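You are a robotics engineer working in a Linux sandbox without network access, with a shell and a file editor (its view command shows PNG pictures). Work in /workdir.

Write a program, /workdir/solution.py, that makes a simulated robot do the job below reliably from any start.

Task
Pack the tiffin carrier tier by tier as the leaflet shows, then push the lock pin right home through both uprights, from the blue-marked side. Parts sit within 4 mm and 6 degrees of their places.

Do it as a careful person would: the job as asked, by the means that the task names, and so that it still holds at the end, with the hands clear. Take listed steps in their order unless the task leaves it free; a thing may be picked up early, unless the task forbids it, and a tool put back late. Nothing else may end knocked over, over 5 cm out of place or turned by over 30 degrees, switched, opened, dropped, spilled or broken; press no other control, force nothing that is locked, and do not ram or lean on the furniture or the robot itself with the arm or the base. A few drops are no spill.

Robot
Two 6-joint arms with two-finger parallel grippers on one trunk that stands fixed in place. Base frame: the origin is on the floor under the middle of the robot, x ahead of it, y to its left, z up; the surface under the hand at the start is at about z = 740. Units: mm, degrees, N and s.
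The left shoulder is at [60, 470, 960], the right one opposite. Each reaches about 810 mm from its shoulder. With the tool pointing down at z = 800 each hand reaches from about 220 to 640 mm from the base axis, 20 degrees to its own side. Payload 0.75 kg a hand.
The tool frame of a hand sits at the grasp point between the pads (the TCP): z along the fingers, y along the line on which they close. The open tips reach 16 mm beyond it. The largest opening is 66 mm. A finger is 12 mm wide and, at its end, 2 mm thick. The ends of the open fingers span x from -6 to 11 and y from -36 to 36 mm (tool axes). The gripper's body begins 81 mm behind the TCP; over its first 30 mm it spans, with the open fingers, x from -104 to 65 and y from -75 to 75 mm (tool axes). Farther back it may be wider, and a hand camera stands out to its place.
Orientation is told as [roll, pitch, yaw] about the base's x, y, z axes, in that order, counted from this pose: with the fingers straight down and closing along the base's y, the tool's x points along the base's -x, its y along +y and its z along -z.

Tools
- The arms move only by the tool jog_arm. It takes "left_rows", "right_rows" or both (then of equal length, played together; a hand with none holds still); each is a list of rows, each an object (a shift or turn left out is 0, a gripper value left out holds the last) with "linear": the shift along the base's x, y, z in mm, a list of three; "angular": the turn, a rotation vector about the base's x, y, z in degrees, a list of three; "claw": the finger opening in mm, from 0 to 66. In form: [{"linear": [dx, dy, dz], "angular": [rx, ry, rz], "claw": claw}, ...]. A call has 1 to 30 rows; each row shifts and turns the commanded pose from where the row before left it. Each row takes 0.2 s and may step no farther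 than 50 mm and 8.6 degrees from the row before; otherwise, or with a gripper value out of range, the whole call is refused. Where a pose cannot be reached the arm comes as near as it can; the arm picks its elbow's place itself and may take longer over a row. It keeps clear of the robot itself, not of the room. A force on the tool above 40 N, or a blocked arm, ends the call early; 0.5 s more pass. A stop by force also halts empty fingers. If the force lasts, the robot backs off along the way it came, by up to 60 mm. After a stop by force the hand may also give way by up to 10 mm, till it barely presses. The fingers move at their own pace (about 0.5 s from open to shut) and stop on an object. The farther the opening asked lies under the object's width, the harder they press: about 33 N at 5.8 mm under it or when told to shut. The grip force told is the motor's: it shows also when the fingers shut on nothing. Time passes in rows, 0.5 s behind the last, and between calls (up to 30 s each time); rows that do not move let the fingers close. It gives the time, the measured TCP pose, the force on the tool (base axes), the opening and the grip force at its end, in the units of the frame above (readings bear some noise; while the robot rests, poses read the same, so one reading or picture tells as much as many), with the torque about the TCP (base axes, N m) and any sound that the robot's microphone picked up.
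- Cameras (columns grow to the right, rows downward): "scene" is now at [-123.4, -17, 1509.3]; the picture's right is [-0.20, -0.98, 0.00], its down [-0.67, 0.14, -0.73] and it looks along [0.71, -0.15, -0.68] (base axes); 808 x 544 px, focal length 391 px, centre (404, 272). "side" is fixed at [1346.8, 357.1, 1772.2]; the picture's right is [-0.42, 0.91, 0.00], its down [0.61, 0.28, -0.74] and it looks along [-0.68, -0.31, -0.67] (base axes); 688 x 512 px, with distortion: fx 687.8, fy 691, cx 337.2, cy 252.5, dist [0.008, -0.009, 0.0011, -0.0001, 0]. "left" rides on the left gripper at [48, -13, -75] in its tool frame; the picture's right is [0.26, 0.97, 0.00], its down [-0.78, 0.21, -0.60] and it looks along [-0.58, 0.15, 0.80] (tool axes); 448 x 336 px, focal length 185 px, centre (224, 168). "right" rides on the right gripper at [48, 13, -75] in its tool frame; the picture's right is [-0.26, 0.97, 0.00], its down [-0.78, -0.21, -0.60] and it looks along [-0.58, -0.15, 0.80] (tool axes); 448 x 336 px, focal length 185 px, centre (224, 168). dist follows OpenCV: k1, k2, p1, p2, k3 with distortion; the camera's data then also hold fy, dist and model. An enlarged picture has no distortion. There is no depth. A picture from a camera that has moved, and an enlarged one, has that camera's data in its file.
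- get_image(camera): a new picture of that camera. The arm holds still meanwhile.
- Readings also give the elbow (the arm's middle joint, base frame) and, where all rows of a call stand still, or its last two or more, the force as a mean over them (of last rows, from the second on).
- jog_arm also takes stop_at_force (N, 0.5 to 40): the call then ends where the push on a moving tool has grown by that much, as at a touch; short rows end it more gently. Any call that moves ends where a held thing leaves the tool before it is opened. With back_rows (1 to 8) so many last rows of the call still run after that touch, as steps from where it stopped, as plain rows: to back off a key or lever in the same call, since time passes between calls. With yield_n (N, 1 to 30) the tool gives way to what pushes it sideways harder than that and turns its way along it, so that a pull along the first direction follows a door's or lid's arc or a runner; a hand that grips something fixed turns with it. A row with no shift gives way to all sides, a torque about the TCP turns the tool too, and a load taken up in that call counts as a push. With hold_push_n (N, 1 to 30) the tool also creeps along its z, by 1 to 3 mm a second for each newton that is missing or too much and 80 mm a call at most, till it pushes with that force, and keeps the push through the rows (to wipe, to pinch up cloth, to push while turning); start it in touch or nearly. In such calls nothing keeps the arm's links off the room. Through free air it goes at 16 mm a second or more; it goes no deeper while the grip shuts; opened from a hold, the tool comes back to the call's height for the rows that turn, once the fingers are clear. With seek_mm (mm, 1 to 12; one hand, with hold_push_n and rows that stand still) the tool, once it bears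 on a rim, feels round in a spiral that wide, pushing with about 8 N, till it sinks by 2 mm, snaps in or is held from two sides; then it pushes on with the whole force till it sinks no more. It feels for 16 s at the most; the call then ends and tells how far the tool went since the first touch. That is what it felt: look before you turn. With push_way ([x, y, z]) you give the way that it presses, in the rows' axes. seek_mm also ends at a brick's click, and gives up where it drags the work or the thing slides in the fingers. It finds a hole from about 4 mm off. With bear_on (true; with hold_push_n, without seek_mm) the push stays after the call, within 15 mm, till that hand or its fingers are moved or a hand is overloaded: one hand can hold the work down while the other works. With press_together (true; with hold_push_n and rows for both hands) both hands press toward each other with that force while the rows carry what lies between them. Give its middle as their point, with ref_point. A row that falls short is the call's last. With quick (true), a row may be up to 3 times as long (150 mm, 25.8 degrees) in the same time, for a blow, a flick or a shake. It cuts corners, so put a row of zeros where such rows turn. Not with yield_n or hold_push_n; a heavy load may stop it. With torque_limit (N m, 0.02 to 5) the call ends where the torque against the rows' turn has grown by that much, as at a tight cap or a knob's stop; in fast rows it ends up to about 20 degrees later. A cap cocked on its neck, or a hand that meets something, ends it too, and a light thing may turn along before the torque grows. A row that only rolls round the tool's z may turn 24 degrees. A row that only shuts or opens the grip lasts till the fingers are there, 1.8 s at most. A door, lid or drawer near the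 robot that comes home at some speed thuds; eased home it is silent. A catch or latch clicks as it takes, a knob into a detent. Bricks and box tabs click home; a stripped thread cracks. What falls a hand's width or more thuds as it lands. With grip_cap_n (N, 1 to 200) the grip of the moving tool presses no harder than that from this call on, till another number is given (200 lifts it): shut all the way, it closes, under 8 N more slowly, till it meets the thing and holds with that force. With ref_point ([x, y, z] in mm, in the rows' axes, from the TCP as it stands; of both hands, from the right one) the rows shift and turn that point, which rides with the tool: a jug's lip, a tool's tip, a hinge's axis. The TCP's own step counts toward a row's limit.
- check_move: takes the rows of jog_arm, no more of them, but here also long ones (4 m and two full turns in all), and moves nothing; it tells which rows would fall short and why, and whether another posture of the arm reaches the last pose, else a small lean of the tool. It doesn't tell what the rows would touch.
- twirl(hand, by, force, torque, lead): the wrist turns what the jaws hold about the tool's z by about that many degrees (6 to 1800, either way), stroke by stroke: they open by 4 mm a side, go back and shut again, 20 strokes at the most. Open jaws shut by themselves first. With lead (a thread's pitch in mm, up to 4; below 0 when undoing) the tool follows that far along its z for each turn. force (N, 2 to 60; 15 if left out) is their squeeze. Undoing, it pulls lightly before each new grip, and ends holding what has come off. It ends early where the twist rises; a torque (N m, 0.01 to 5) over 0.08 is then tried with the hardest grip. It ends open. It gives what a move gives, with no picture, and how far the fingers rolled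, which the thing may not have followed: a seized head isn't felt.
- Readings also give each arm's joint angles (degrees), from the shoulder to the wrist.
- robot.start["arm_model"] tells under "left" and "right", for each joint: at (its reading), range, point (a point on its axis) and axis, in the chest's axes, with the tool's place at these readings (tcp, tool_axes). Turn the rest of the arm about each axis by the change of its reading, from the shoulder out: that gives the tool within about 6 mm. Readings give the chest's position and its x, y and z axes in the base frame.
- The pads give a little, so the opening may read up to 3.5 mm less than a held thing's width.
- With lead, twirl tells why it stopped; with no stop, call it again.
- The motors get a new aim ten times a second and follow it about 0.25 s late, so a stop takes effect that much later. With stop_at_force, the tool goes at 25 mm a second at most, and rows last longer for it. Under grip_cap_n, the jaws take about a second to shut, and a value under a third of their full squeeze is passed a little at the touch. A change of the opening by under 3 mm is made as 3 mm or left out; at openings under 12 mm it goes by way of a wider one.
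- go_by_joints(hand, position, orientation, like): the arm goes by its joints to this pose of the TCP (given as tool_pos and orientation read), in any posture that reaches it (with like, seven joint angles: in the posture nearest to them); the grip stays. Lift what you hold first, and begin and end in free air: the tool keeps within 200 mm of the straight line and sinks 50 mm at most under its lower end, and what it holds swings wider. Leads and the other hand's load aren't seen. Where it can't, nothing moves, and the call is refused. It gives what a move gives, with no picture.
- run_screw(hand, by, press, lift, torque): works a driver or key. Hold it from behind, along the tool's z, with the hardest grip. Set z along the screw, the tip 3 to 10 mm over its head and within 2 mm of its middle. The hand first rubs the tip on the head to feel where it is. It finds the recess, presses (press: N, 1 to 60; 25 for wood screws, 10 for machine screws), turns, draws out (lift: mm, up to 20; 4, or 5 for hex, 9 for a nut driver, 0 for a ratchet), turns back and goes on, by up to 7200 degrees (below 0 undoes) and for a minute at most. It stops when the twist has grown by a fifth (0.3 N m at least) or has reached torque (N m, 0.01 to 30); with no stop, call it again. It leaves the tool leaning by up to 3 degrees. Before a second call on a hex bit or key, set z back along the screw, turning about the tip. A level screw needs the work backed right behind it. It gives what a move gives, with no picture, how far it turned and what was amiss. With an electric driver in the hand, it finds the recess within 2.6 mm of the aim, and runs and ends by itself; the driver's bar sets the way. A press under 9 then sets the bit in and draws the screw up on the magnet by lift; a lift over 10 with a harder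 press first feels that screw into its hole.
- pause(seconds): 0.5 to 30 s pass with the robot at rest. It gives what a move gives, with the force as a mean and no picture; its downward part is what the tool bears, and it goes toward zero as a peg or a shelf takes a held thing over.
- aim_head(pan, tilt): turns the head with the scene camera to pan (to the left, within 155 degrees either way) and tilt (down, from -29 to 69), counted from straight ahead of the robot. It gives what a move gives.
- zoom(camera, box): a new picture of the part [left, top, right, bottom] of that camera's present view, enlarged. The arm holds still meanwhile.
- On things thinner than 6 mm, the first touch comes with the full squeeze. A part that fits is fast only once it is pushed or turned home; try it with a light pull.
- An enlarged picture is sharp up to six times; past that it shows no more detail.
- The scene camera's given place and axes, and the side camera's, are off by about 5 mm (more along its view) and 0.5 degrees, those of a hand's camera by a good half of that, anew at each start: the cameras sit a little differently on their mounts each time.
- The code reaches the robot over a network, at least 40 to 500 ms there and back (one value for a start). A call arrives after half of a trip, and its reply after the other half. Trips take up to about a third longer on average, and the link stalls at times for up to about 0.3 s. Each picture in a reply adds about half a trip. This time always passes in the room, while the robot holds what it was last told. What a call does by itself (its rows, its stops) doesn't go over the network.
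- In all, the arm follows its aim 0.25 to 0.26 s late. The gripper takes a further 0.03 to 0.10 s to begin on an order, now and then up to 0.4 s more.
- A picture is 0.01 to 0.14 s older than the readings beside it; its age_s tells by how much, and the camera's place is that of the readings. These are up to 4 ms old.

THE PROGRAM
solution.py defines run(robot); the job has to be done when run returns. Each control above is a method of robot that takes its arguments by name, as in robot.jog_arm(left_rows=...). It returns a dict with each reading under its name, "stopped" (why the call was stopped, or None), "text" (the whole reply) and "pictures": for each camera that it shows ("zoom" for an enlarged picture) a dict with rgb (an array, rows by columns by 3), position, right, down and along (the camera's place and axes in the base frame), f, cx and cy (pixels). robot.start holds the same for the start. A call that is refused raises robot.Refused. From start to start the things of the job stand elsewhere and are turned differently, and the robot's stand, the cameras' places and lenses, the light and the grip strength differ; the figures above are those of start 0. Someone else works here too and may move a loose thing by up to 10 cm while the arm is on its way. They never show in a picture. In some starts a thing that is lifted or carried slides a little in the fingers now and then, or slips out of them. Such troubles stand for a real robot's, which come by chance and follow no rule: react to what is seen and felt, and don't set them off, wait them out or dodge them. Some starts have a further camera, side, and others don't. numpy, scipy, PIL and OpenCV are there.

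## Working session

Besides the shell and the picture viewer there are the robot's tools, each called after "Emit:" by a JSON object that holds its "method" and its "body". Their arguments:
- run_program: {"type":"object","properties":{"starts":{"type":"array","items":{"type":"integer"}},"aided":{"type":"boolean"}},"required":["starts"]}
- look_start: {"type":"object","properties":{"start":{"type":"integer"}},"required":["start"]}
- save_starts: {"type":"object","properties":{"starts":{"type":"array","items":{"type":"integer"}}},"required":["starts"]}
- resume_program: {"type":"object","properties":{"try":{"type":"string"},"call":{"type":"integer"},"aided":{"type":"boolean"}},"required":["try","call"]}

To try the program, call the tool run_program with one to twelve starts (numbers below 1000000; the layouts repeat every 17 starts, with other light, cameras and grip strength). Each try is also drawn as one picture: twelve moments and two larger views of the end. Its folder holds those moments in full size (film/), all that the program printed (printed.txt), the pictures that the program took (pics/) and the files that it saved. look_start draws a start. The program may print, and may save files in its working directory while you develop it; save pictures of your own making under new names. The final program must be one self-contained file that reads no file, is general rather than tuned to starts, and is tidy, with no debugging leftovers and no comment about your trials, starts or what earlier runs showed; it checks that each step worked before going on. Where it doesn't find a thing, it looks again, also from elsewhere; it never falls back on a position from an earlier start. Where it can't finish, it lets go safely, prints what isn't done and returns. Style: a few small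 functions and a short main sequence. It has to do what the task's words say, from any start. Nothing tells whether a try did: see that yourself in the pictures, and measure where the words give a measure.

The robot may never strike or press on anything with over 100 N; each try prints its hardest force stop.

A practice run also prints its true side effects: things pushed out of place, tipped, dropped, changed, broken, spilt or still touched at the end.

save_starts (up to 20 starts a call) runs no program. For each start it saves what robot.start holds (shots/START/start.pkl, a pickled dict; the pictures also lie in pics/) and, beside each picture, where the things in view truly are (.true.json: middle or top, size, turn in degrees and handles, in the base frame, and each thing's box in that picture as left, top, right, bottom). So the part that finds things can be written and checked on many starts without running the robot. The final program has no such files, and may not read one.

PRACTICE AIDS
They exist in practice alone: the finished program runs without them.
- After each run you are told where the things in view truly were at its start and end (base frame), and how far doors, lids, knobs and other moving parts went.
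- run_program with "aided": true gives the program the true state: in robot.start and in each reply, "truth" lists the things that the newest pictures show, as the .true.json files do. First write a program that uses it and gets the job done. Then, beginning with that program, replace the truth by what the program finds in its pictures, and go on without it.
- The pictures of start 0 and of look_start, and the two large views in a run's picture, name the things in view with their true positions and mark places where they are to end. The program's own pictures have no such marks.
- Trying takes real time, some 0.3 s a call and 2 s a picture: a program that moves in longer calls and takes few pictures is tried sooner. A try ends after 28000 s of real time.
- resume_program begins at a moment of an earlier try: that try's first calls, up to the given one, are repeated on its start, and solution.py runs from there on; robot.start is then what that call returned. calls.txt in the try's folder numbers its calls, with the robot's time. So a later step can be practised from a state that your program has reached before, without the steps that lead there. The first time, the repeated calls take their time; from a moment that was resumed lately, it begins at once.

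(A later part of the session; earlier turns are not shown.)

View /workdir/runs/048_start167/film.png

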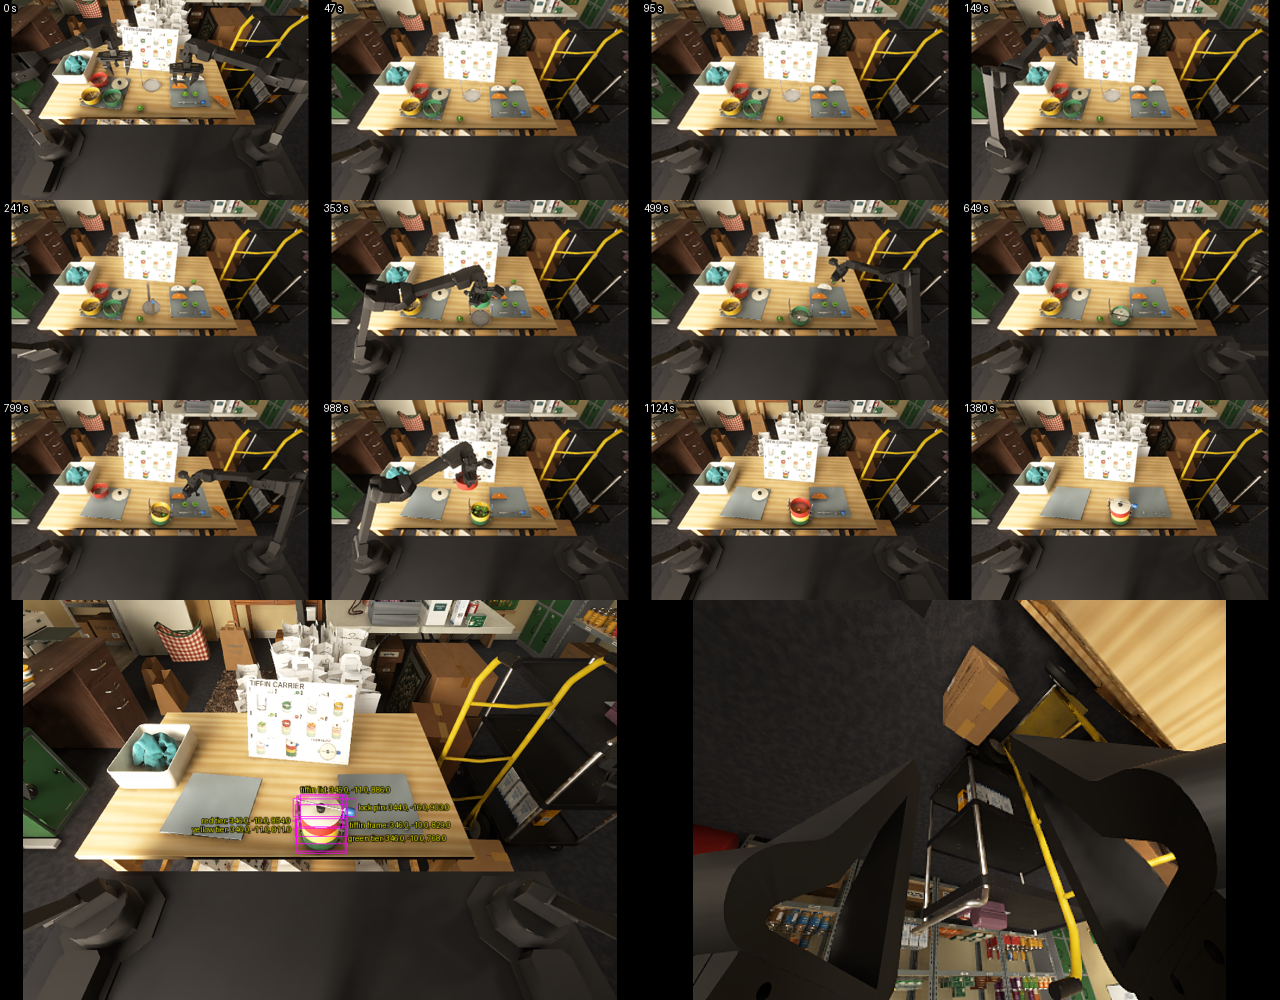

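Emit:
{"method": "run_program", "body": {"starts": [190,192,197,198,216,207,209,214,215,233,188,189]}}

```text
start 190: the program ran to its end; ended at 1318 s after 743 calls; force stops 0; side effects: none; picture: runs/049_start190/film.png
truly, at the start (base frame, mm): tiffin frame middle [490.0, -77.0, 829.0], turned 11.0 degrees; green tier middle [452.0, 177.0, 773.0], turned 47.0 degrees; rice box middle [634.0, -54.0, 757.0], turned 85.0 degrees; rice box middle [655.0, -413.0, 762.0], turned -174.0 degrees; yellow tier middle [446.0, 323.0, 773.0], turned -43.0 degrees; chutney pot middle [631.0, -324.0, 762.0], turned -22.0 degrees; chutney pot middle [427.0, -284.0, 766.0], turned -90.0 degrees; chutney pot middle [440.0, -344.0, 766.0], turned -2.0 degrees; chutney pot middle [665.0, -219.0, 757.0], turned 62.0 degrees; red tier middle [592.0, 329.0, 773.0], turned 47.0 degrees; curry box middle [504.0, -251.0, 766.0], turned -90.0 degrees; curry box middle [464.0, -516.0, 757.0], turned -28.0 degrees; tiffin lid middle [598.0, 182.0, 762.0], turned -88.0 degrees; lock pin middle [363.0, -322.0, 761.0], turned 91.0 degrees; pot board middle [475.0, -320.0, 750.0], turned -90.0 degrees; tier board middle [522.0, 253.0, 744.0], turned -88.0 degrees
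truly, at the end (base frame, mm): tiffin frame middle [355.0, -45.0, 829.0], turned -91.0 degrees; green tier middle [355.0, -45.0, 768.0], turned 89.0 degrees; rice box middle [383.0, -46.0, 767.0], turned -91.0 degrees; rice box middle [326.0, -45.0, 767.0], turned 89.0 degrees; yellow tier middle [355.0, -46.0, 811.0], turned -90.0 degrees; chutney pot middle [379.0, -70.0, 810.0], turned -82.0 degrees; chutney pot middle [331.0, -21.0, 810.0], turned -17.0 degrees; chutney pot middle [378.0, -23.0, 810.0], turned 30.0 degrees; chutney pot middle [330.0, -70.0, 810.0], turned -116.0 degrees; red tier middle [354.0, -45.0, 854.0], turned -91.0 degrees; curry box middle [385.0, -45.0, 853.0], turned -91.0 degrees; curry box middle [325.0, -44.0, 853.0], turned 89.0 degrees; tiffin lid middle [355.0, -46.0, 886.0], turned -133.0 degrees; lock pin middle [355.0, -51.0, 903.0], turned 179.0 degrees
Looking again: the chutney pot is not seated
The carrier is packed and locked.

start 192: the program ran to its end; ended at 1237 s after 769 calls; force stops 0; side effects: none; picture: runs/049_start192/film.png
truly, at the start (base frame, mm): tiffin frame middle [457.0, 74.0, 829.0], turned -19.0 degrees; green tier middle [360.0, 295.0, 773.0], turned 42.0 degrees; rice box middle [623.0, 105.0, 757.0], turned -74.0 degrees; rice box middle [689.0, -343.0, 757.0], turned 141.0 degrees; yellow tier middle [368.0, 440.0, 773.0], turned -48.0 degrees; chutney pot middle [316.0, -75.0, 757.0], turned -37.0 degrees; chutney pot middle [435.0, -169.0, 766.0], turned -88.0 degrees; chutney pot middle [437.0, -241.0, 766.0], turned -88.0 degrees; chutney pot middle [490.0, -448.0, 757.0], turned 171.0 degrees; red tier middle [514.0, 432.0, 773.0], turned 42.0 degrees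; curry box middle [512.0, -133.0, 766.0], turned -89.0 degrees; curry box middle [528.0, -328.0, 766.0], turned 66.0 degrees; tiffin lid middle [506.0, 286.0, 762.0], turned -93.0 degrees; lock pin middle [372.0, -208.0, 761.0], turned 94.0 degrees; tier board middle [437.0, 363.0, 744.0], turned -93.0 degrees; pot board middle [484.0, -203.0, 750.0], turned -88.0 degrees
truly, at the end (base frame, mm): tiffin frame middle [360.0, 2.0, 829.0], turned -120.0 degrees; green tier middle [359.0, 2.0, 768.0], turned -119.0 degrees; rice box middle [385.0, -12.0, 767.0], turned -119.0 degrees; rice box middle [335.0, 17.0, 767.0], turned 60.0 degrees; yellow tier middle [360.0, 1.0, 811.0], turned -120.0 degrees; chutney pot middle [327.0, -8.0, 810.0], turned 158.0 degrees; chutney pot middle [369.0, -30.0, 810.0], turned 150.0 degrees; chutney pot middle [351.0, 34.0, 810.0], turned -27.0 degrees; chutney pot middle [393.0, 11.0, 810.0], turned -160.0 degrees; red tier middle [361.0, 1.0, 854.0], turned -119.0 degrees; curry box middle [387.0, -12.0, 853.0], turned -120.0 degrees; curry box middle [335.0, 16.0, 853.0], turned 61.0 degrees; tiffin lid middle [361.0, 1.0, 886.0], turned -138.0 degrees; lock pin middle [357.0, -3.0, 903.0], turned -173.0 degrees
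The carrier is packed and locked.

start 197: the program ran to its end; ended at 1602 s after 794 calls; force stops 0; side effects: none; picture: runs/049_start197/film.png
truly, at the start (base frame, mm): tiffin frame middle [560.0, -58.0, 829.0], turned 146.0 degrees; green tier middle [376.0, 166.0, 773.0], turned 169.0 degrees; rice box middle [370.0, -151.0, 757.0], turned 177.0 degrees; rice box middle [645.0, -438.0, 762.0], turned -51.0 degrees; yellow tier middle [349.0, 342.0, 773.0], turned 89.0 degrees; chutney pot middle [363.0, 8.0, 757.0], turned -20.0 degrees; chutney pot middle [417.0, -306.0, 766.0], turned 178.0 degrees; chutney pot middle [495.0, -369.0, 766.0], turned 1.0 degrees; chutney pot middle [344.0, -498.0, 757.0], turned 127.0 degrees; red tier middle [554.0, 330.0, 773.0], turned 40.0 degrees; curry box middle [504.0, -251.0, 766.0], turned -90.0 degrees; curry box middle [512.0, -494.0, 762.0], turned 96.0 degrees; tiffin lid middle [540.0, 185.0, 762.0], turned -95.0 degrees; lock pin middle [363.0, -322.0, 761.0], turned 91.0 degrees; tier board middle [475.0, 265.0, 744.0], turned -95.0 degrees
truly, at the end (base frame, mm): tiffin frame middle [362.0, -32.0, 829.0], turned -121.0 degrees; green tier middle [362.0, -32.0, 768.0], turned 60.0 degrees; rice box middle [388.0, -47.0, 767.0], turned -121.0 degrees; rice box middle [337.0, -16.0, 767.0], turned 60.0 degrees; yellow tier middle [362.0, -32.0, 811.0], turned 60.0 degrees; chutney pot middle [329.0, -41.0, 810.0], turned -108.0 degrees; chutney pot middle [354.0, 1.0, 810.0], turned -121.0 degrees; chutney pot middle [396.0, -24.0, 810.0], turned 18.0 degrees; chutney pot middle [371.0, -65.0, 810.0], turned -5.0 degrees; red tier middle [363.0, -32.0, 854.0], turned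 -120.0 degrees; curry box middle [337.0, -17.0, 853.0], turned 60.0 degrees; curry box middle [388.0, -47.0, 853.0], turned -120.0 degrees; tiffin lid middle [362.0, -32.0, 886.0], turned -126.0 degrees; lock pin middle [359.0, -37.0, 903.0], turned -158.0 degrees
Looking again: the rice box is not under the hand
Looking again: the right arm was stopped: stopped in row 4 (right hand): the held thing left the tool; the commanded pose is now the measured one
The carrier is packed and locked.

start 198: the program ran to its end; ended at 1484 s after 755 calls; force stops 0; side effects: none; picture: runs/049_start198/film.png
truly, at the start (base frame, mm): tiffin frame middle [435.0, 51.0, 829.0], turned 164.0 degrees; green tier middle [351.0, 246.0, 773.0], turned 42.0 degrees; rice box middle [534.0, -201.0, 766.0], turned -90.0 degrees; rice box middle [534.0, -339.0, 766.0], turned -90.0 degrees; yellow tier middle [360.0, 392.0, 773.0], turned -48.0 degrees; chutney pot middle [578.0, -57.0, 757.0], turned -75.0 degrees; chutney pot middle [377.0, -234.0, 766.0], turned -90.0 degrees; chutney pot middle [377.0, -306.0, 766.0], turned -90.0 degrees; chutney pot middle [686.0, -359.0, 757.0], turned -97.0 degrees; red tier middle [506.0, 383.0, 773.0], turned 42.0 degrees; curry box middle [454.0, -201.0, 766.0], turned -90.0 degrees; curry box middle [372.0, -468.0, 757.0], turned 173.0 degrees; tiffin lid middle [497.0, 237.0, 762.0], turned -93.0 degrees; lock pin middle [313.0, -272.0, 761.0], turned 93.0 degrees; tier board middle [429.0, 315.0, 744.0], turned -93.0 degrees; pot board middle [425.0, -270.0, 750.0], turned -90.0 degrees
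truly, at the end (base frame, mm): tiffin frame middle [333.0, -5.0, 829.0], turned -122.0 degrees; green tier middle [332.0, -6.0, 768.0], turned -122.0 degrees; rice box middle [308.0, 10.0, 767.0], turned 58.0 degrees; rice box middle [357.0, -21.0, 767.0], turned -123.0 degrees; yellow tier middle [333.0, -5.0, 811.0], turned -122.0 degrees; chutney pot middle [341.0, -37.0, 810.0], turned 164.0 degrees; chutney pot middle [365.0, 4.0, 810.0], turned -90.0 degrees; chutney pot middle [325.0, 28.0, 810.0], turned -45.0 degrees; chutney pot middle [299.0, -13.0, 810.0], turned 81.0 degrees; red tier middle [333.0, -5.0, 854.0], turned -122.0 degrees; curry box middle [307.0, 11.0, 853.0], turned 58.0 degrees; curry box middle [358.0, -19.0, 853.0], turned -121.0 degrees; tiffin lid middle [333.0, -6.0, 886.0], turned -110.0 degrees; lock pin middle [329.0, -9.0, 903.0], turned -156.0 degrees
Looking again: the right arm was stopped: stopped in row 4 (right hand): the held thing left the tool; the commanded pose is now the measured one
Looking again: the rice box is not under the hand
Looking again: the right arm was stopped: stopped in row 12 (right hand): the held thing left the tool; the commanded pose is now the measured one
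The carrier is packed and locked.

start 216: the program ran to its end; ended at 1310 s after 742 calls; force stops 0; side effects: none; picture: runs/049_start216/film.png
truly, at the start (base frame, mm): tiffin frame middle [552.0, 115.0, 829.0], turned 178.0 degrees; green tier middle [388.0, 299.0, 773.0], turned -100.0 degrees; rice box middle [417.0, -23.0, 765.0], turned 93.0 degrees; rice box middle [637.0, -304.0, 763.0], turned -22.0 degrees; yellow tier middle [397.0, 548.0, 773.0], turned -86.0 degrees; chutney pot middle [419.0, 120.0, 757.0], turned -89.0 degrees; chutney pot middle [427.0, -134.0, 766.0], turned -90.0 degrees; chutney pot middle [427.0, -206.0, 766.0], turned -90.0 degrees; chutney pot middle [453.0, -389.0, 757.0], turned 29.0 degrees; red tier middle [589.0, 478.0, 773.0], turned 41.0 degrees; curry box middle [504.0, -101.0, 766.0], turned -90.0 degrees; curry box middle [504.0, -239.0, 766.0], turned -90.0 degrees; tiffin lid middle [578.0, 332.0, 762.0], turned -94.0 degrees; lock pin middle [363.0, -172.0, 761.0], turned 95.0 degrees; tier board middle [511.0, 411.0, 744.0], turned -94.0 degrees; pot board middle [475.0, -170.0, 750.0], turned -90.0 degrees
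truly, at the end (base frame, mm): tiffin frame middle [346.0, 44.0, 829.0], turned -120.0 degrees; green tier middle [347.0, 44.0, 768.0], turned -120.0 degrees; rice box middle [323.0, 59.0, 767.0], turned 60.0 degrees; rice box middle [372.0, 29.0, 767.0], turned -120.0 degrees; yellow tier middle [347.0, 44.0, 811.0], turned 60.0 degrees; chutney pot middle [356.0, 12.0, 810.0], turned -134.0 degrees; chutney pot middle [379.0, 53.0, 810.0], turned -105.0 degrees; chutney pot middle [314.0, 35.0, 810.0], turned 105.0 degrees; chutney pot middle [338.0, 78.0, 810.0], turned 104.0 degrees; red tier middle [346.0, 44.0, 854.0], turned -120.0 degrees; curry box middle [321.0, 59.0, 853.0], turned 60.0 degrees; curry box middle [371.0, 30.0, 853.0], turned -120.0 degrees; tiffin lid middle [347.0, 43.0, 886.0], turned -154.0 degrees; lock pin middle [343.0, 39.0, 903.0], turned -102.0 degrees
The carrier is packed and locked.

start 207: the program ran to its end; ended at 1183 s after 721 calls; force stops 0; side effects: none; picture: runs/049_start207/film.png
truly, at the start (base frame, mm): tiffin frame middle [490.0, -77.0, 829.0], turned 11.0 degrees; green tier middle [452.0, 177.0, 773.0], turned 47.0 degrees; rice box middle [634.0, -54.0, 757.0], turned 85.0 degrees; rice box middle [655.0, -413.0, 762.0], turned -174.0 degrees; yellow tier middle [446.0, 323.0, 773.0], turned -43.0 degrees; chutney pot middle [631.0, -324.0, 762.0], turned -22.0 degrees; chutney pot middle [427.0, -284.0, 766.0], turned -90.0 degrees; chutney pot middle [440.0, -344.0, 766.0], turned -2.0 degrees; chutney pot middle [665.0, -219.0, 757.0], turned 62.0 degrees; red tier middle [592.0, 329.0, 773.0], turned 47.0 degrees; curry box middle [504.0, -251.0, 766.0], turned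 -90.0 degrees; curry box middle [464.0, -516.0, 757.0], turned -28.0 degrees; tiffin lid middle [598.0, 182.0, 762.0], turned -88.0 degrees; lock pin middle [363.0, -322.0, 761.0], turned 91.0 degrees; pot board middle [475.0, -320.0, 750.0], turned -90.0 degrees; tier board middle [522.0, 253.0, 744.0], turned -88.0 degrees
truly, at the end (base frame, mm): tiffin frame middle [352.0, -55.0, 829.0], turned -90.0 degrees; green tier middle [353.0, -55.0, 768.0], turned 89.0 degrees; rice box middle [324.0, -55.0, 767.0], turned 89.0 degrees; rice box middle [381.0, -55.0, 767.0], turned -91.0 degrees; yellow tier middle [354.0, -54.0, 811.0], turned -90.0 degrees; chutney pot middle [378.0, -79.0, 810.0], turned -82.0 degrees; chutney pot middle [329.0, -31.0, 810.0], turned -15.0 degrees; chutney pot middle [376.0, -29.0, 810.0], turned 29.0 degrees; chutney pot middle [329.0, -78.0, 810.0], turned -42.0 degrees; red tier middle [353.0, -55.0, 854.0], turned -90.0 degrees; curry box middle [381.0, -55.0, 853.0], turned -90.0 degrees; curry box middle [324.0, -55.0, 853.0], turned 90.0 degrees; tiffin lid middle [352.0, -55.0, 886.0], turned -133.0 degrees; lock pin middle [353.0, -61.0, 903.0], turned -119.0 degrees
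Looking again: the chutney pot is not under the hand
The carrier is packed and locked.

start 209: the program ran to its end; ended at 1713 s after 950 calls; force stops 0; side effects: none; picture: runs/049_start209/film.png
truly, at the start (base frame, mm): tiffin frame middle [457.0, 74.0, 829.0], turned -19.0 degrees; green tier middle [360.0, 295.0, 773.0], turned 42.0 degrees; rice box middle [623.0, 105.0, 757.0], turned -74.0 degrees; rice box middle [689.0, -343.0, 757.0], turned 141.0 degrees; yellow tier middle [368.0, 440.0, 773.0], turned -48.0 degrees; chutney pot middle [316.0, -75.0, 757.0], turned -37.0 degrees; chutney pot middle [435.0, -169.0, 766.0], turned -88.0 degrees; chutney pot middle [437.0, -241.0, 766.0], turned -88.0 degrees; chutney pot middle [490.0, -448.0, 757.0], turned 171.0 degrees; red tier middle [514.0, 432.0, 773.0], turned 42.0 degrees; curry box middle [512.0, -133.0, 766.0], turned -89.0 degrees; curry box middle [528.0, -328.0, 766.0], turned 66.0 degrees; tiffin lid middle [506.0, 286.0, 762.0], turned -93.0 degrees; lock pin middle [372.0, -208.0, 761.0], turned 94.0 degrees; pot board middle [484.0, -203.0, 750.0], turned -88.0 degrees; tier board middle [437.0, 363.0, 744.0], turned -93.0 degrees
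truly, at the end (base frame, mm): tiffin frame middle [345.0, -2.0, 829.0], turned -120.0 degrees; green tier middle [346.0, -3.0, 768.0], turned -120.0 degrees; rice box middle [321.0, 12.0, 853.0], turned 60.0 degrees; rice box middle [321.0, 12.0, 767.0], turned 60.0 degrees; yellow tier middle [346.0, -2.0, 811.0], turned -120.0 degrees; chutney pot middle [354.0, -34.0, 810.0], turned -127.0 degrees; chutney pot middle [311.0, -12.0, 810.0], turned 91.0 degrees; chutney pot middle [377.0, 7.0, 810.0], turned -87.0 degrees; chutney pot middle [336.0, 29.0, 810.0], turned -100.0 degrees; red tier middle [345.0, -3.0, 854.0], turned -120.0 degrees; curry box middle [371.0, -17.0, 853.0], turned -120.0 degrees; curry box middle [371.0, -17.0, 767.0], turned -120.0 degrees; tiffin lid middle [346.0, -2.0, 886.0], turned -139.0 degrees; lock pin middle [342.0, -7.0, 903.0], turned -146.0 degrees
Looking again: the right arm was stopped: stopped in row 5 (right hand): the held thing left the tool; the commanded pose is now the measured one
The carrier is packed and locked.

start 214: the program ran to its end; ended at 1625 s after 800 calls; force stops 0; side effects: none; picture: runs/049_start214/film.png
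truly, at the start (base frame, mm): tiffin frame middle [560.0, -58.0, 829.0], turned 146.0 degrees; green tier middle [376.0, 165.0, 773.0], turned 169.0 degrees; rice box middle [370.0, -151.0, 757.0], turned 177.0 degrees; rice box middle [645.0, -438.0, 762.0], turned -51.0 degrees; yellow tier middle [349.0, 342.0, 773.0], turned 89.0 degrees; chutney pot middle [363.0, 8.0, 757.0], turned -20.0 degrees; chutney pot middle [417.0, -306.0, 766.0], turned 178.0 degrees; chutney pot middle [495.0, -369.0, 766.0], turned 1.0 degrees; chutney pot middle [344.0, -498.0, 757.0], turned 127.0 degrees; red tier middle [554.0, 330.0, 773.0], turned 40.0 degrees; curry box middle [504.0, -251.0, 766.0], turned -90.0 degrees; curry box middle [512.0, -494.0, 762.0], turned 96.0 degrees; tiffin lid middle [540.0, 185.0, 762.0], turned -95.0 degrees; lock pin middle [363.0, -322.0, 761.0], turned 91.0 degrees; pot board middle [475.0, -320.0, 750.0], turned -90.0 degrees; tier board middle [475.0, 265.0, 744.0], turned -95.0 degrees
truly, at the end (base frame, mm): tiffin frame middle [351.0, -36.0, 829.0], turned -117.0 degrees; green tier middle [351.0, -36.0, 768.0], turned 63.0 degrees; rice box middle [378.0, -50.0, 767.0], turned -117.0 degrees; rice box middle [325.0, -24.0, 767.0], turned 63.0 degrees; yellow tier middle [351.0, -36.0, 811.0], turned 64.0 degrees; chutney pot middle [361.0, -69.0, 810.0], turned -30.0 degrees; chutney pot middle [339.0, -3.0, 810.0], turned -117.0 degrees; chutney pot middle [383.0, -26.0, 810.0], turned 18.0 degrees; chutney pot middle [318.0, -47.0, 810.0], turned -65.0 degrees; red tier middle [351.0, -36.0, 854.0], turned -117.0 degrees; curry box middle [376.0, -50.0, 853.0], turned -116.0 degrees; curry box middle [325.0, -23.0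, 853.0], turned 63.0 degrees; tiffin lid middle [351.0, -37.0, 886.0], turned -122.0 degrees; lock pin middle [347.0, -41.0, 903.0], turned -151.0 degrees
Looking again: the rice box cannot be lined up
The carrier is packed and locked.

start 215: the program ran to its end; ended at 1060 s after 623 calls; force stops 0; side effects: none; picture: runs/049_start215/film.png
truly, at the start (base frame, mm): tiffin frame middle [435.0, 51.0, 829.0], turned 164.0 degrees; green tier middle [351.0, 246.0, 773.0], turned 42.0 degrees; rice box middle [534.0, -201.0, 766.0], turned -90.0 degrees; rice box middle [534.0, -339.0, 766.0], turned -90.0 degrees; yellow tier middle [360.0, 392.0, 773.0], turned -48.0 degrees; chutney pot middle [578.0, -57.0, 757.0], turned -75.0 degrees; chutney pot middle [377.0, -234.0, 766.0], turned -90.0 degrees; chutney pot middle [377.0, -306.0, 766.0], turned -90.0 degrees; chutney pot middle [686.0, -359.0, 757.0], turned -97.0 degrees; red tier middle [506.0, 383.0, 773.0], turned 42.0 degrees; curry box middle [454.0, -201.0, 766.0], turned -90.0 degrees; curry box middle [372.0, -468.0, 757.0], turned 173.0 degrees; tiffin lid middle [497.0, 237.0, 762.0], turned -93.0 degrees; lock pin middle [313.0, -272.0, 761.0], turned 93.0 degrees; pot board middle [425.0, -270.0, 750.0], turned -90.0 degrees; tier board middle [429.0, 315.0, 744.0], turned -93.0 degrees
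truly, at the end (base frame, mm): tiffin frame middle [335.0, -8.0, 829.0], turned -119.0 degrees; green tier middle [335.0, -8.0, 768.0], turned -118.0 degrees; rice box middle [362.0, -21.0, 767.0], turned -119.0 degrees; rice box middle [309.0, 8.0, 767.0], turned 61.0 degrees; yellow tier middle [334.0, -8.0, 811.0], turned -118.0 degrees; chutney pot middle [302.0, -17.0, 810.0], turned 76.0 degrees; chutney pot middle [326.0, 25.0, 810.0], turned -24.0 degrees; chutney pot middle [368.0, 1.0, 810.0], turned -104.0 degrees; chutney pot middle [345.0, -41.0, 810.0], turned 174.0 degrees; red tier middle [335.0, -8.0, 854.0], turned -119.0 degrees; curry box middle [360.0, -21.0, 853.0], turned -118.0 degrees; curry box middle [310.0, 7.0, 853.0], turned 61.0 degrees; tiffin lid middle [335.0, -7.0, 886.0], turned -123.0 degrees; lock pin middle [332.0, -13.0, 903.0], turned -151.0 degrees
The carrier is packed and locked.

start 233: the program ran to its end; ended at 1157 s after 691 calls; force stops 0; side effects: none; picture: runs/049_start233/film.png
truly, at the start (base frame, mm): tiffin frame middle [552.0, 115.0, 829.0], turned 178.0 degrees; green tier middle [388.0, 299.0, 773.0], turned -100.0 degrees; rice box middle [417.0, -23.0, 765.0], turned 93.0 degrees; rice box middle [637.0, -304.0, 763.0], turned -22.0 degrees; yellow tier middle [397.0, 548.0, 773.0], turned -86.0 degrees; chutney pot middle [419.0, 120.0, 757.0], turned -89.0 degrees; chutney pot middle [427.0, -134.0, 766.0], turned -90.0 degrees; chutney pot middle [427.0, -206.0, 766.0], turned -90.0 degrees; chutney pot middle [453.0, -389.0, 757.0], turned 29.0 degrees; red tier middle [589.0, 478.0, 773.0], turned 41.0 degrees; curry box middle [504.0, -101.0, 766.0], turned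 -90.0 degrees; curry box middle [504.0, -239.0, 766.0], turned -90.0 degrees; tiffin lid middle [578.0, 332.0, 762.0], turned -94.0 degrees; lock pin middle [363.0, -172.0, 761.0], turned 95.0 degrees; pot board middle [475.0, -170.0, 750.0], turned -90.0 degrees; tier board middle [511.0, 411.0, 744.0], turned -94.0 degrees
truly, at the end (base frame, mm): tiffin frame middle [345.0, 42.0, 829.0], turned -105.0 degrees; green tier middle [346.0, 43.0, 768.0], turned -105.0 degrees; rice box middle [317.0, 50.0, 767.0], turned 76.0 degrees; rice box middle [374.0, 35.0, 767.0], turned -105.0 degrees; yellow tier middle [346.0, 42.0, 811.0], turned 75.0 degrees; chutney pot middle [315.0, 24.0, 810.0], turned -104.0 degrees; chutney pot middle [374.0, 59.0, 810.0], turned -90.0 degrees; chutney pot middle [362.0, 14.0, 810.0], turned 150.0 degrees; chutney pot middle [329.0, 71.0, 810.0], turned 119.0 degrees; red tier middle [345.0, 42.0, 854.0], turned -104.0 degrees; curry box middle [317.0, 50.0, 853.0], turned 75.0 degrees; curry box middle [374.0, 35.0, 853.0], turned -104.0 degrees; tiffin lid middle [345.0, 42.0, 886.0], turned -154.0 degrees; lock pin middle [344.0, 37.0, 903.0], turned -134.0 degrees
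The carrier is packed and locked.

start 188: the program ran to its end; ended at 1625 s after 807 calls; force stops 0; side effects: none; picture: runs/049_start188/film.png
truly, at the start (base frame, mm): tiffin frame middle [535.0, 14.0, 829.0], turned -37.0 degrees; green tier middle [461.0, 228.0, 773.0], turned 48.0 degrees; rice box middle [667.0, -165.0, 766.0], turned 72.0 degrees; rice box middle [675.0, -396.0, 764.0], turned -34.0 degrees; yellow tier middle [455.0, 373.0, 773.0], turned -42.0 degrees; chutney pot middle [525.0, -484.0, 757.0], turned -173.0 degrees; chutney pot middle [477.0, -234.0, 766.0], turned -90.0 degrees; chutney pot middle [477.0, -306.0, 766.0], turned -90.0 degrees; chutney pot middle [677.0, -289.0, 763.0], turned 92.0 degrees; red tier middle [600.0, 380.0, 773.0], turned 48.0 degrees; curry box middle [554.0, -201.0, 766.0], turned -90.0 degrees; curry box middle [554.0, -339.0, 766.0], turned -90.0 degrees; tiffin lid middle [607.0, 234.0, 762.0], turned -87.0 degrees; lock pin middle [413.0, -272.0, 761.0], turned 91.0 degrees; tier board middle [531.0, 304.0, 744.0], turned -87.0 degrees; pot board middle [525.0, -270.0, 750.0], turned -90.0 degrees
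truly, at the end (base frame, mm): tiffin frame middle [396.0, -43.0, 829.0], turned -89.0 degrees; green tier middle [395.0, -42.0, 768.0], turned -90.0 degrees; rice box middle [426.0, -42.0, 767.0], turned -89.0 degrees; rice box middle [368.0, -42.0, 767.0], turned 90.0 degrees; yellow tier middle [396.0, -43.0, 811.0], turned -89.0 degrees; chutney pot middle [422.0, -18.0, 810.0], turned -113.0 degrees; chutney pot middle [371.0, -19.0, 810.0], turned 1.0 degrees; chutney pot middle [420.0, -66.0, 810.0], turned -177.0 degrees; chutney pot middle [371.0, -67.0, 810.0], turned 60.0 degrees; red tier middle [397.0, -43.0, 854.0], turned -89.0 degrees; curry box middle [425.0, -41.0, 853.0], turned -89.0 degrees; curry box middle [366.0, -43.0, 853.0], turned 91.0 degrees; tiffin lid middle [396.0, -42.0, 886.0], turned -117.0 degrees; lock pin middle [397.0, -48.0, 903.0], turned -121.0 degrees
Looking again: the rice box is not under the hand
Looking again: the right arm was stopped: stopped in row 5 (right hand): the held thing left the tool; the commanded pose is now the measured one
The carrier is packed and locked.

start 189: the program ran to its end; ended at 1281 s after 692 calls; force stops 0; side effects: none; picture: runs/049_start189/film.png
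truly, at the start (base frame, mm): tiffin frame middle [487.0, -76.0, 829.0], turned -170.0 degrees; green tier middle [419.0, 157.0, 773.0], turned 161.0 degrees; rice box middle [580.0, -254.0, 766.0], turned -87.0 degrees; rice box middle [651.0, -510.0, 757.0], turned 26.0 degrees; yellow tier middle [397.0, 417.0, 770.0], turned 0.0 degrees; chutney pot middle [349.0, -90.0, 757.0], turned -45.0 degrees; chutney pot middle [425.0, -297.0, 766.0], turned -87.0 degrees; chutney pot middle [429.0, -368.0, 766.0], turned -87.0 degrees; chutney pot middle [623.0, -147.0, 757.0], turned 97.0 degrees; red tier middle [624.0, 279.0, 772.0], turned 173.0 degrees; curry box middle [500.0, -259.0, 766.0], turned -87.0 degrees; curry box middle [395.0, -506.0, 761.0], turned -155.0 degrees; tiffin lid middle [590.0, 140.0, 762.0], turned -90.0 degrees; lock pin middle [363.0, -338.0, 761.0], turned 95.0 degrees; pot board middle [475.0, -330.0, 750.0], turned -87.0 degrees; tier board middle [471.0, 234.0, 744.0], turned -97.0 degrees
truly, at the end (base frame, mm): tiffin frame middle [357.0, -30.0, 829.0], turned -120.0 degrees; green tier middle [357.0, -31.0, 768.0], turned -120.0 degrees; rice box middle [332.0, -16.0, 767.0], turned 59.0 degrees; rice box middle [382.0, -46.0, 767.0], turned -120.0 degrees; yellow tier middle [357.0, -31.0, 811.0], turned -120.0 degrees; chutney pot middle [324.0, -40.0, 810.0], turned 120.0 degrees; chutney pot middle [391.0, -22.0, 810.0], turned -73.0 degrees; chutney pot middle [348.0, 2.0, 810.0], turned 4.0 degrees; chutney pot middle [366.0, -63.0, 810.0], turned -8.0 degrees; red tier middle [357.0, -30.0, 854.0], turned 60.0 degrees; curry box middle [331.0, -16.0, 853.0], turned 61.0 degrees; curry box middle [382.0, -45.0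, 853.0], turned -120.0 degrees; tiffin lid middle [358.0, -30.0, 886.0], turned -121.0 degrees; lock pin middle [353.0, -35.0, 903.0], turned -148.0 degrees
Looking again: the right arm was stopped: stopped in row 6 (right hand): the held thing left the tool; the commanded pose is now the measured one
The carrier is packed and locked.
```

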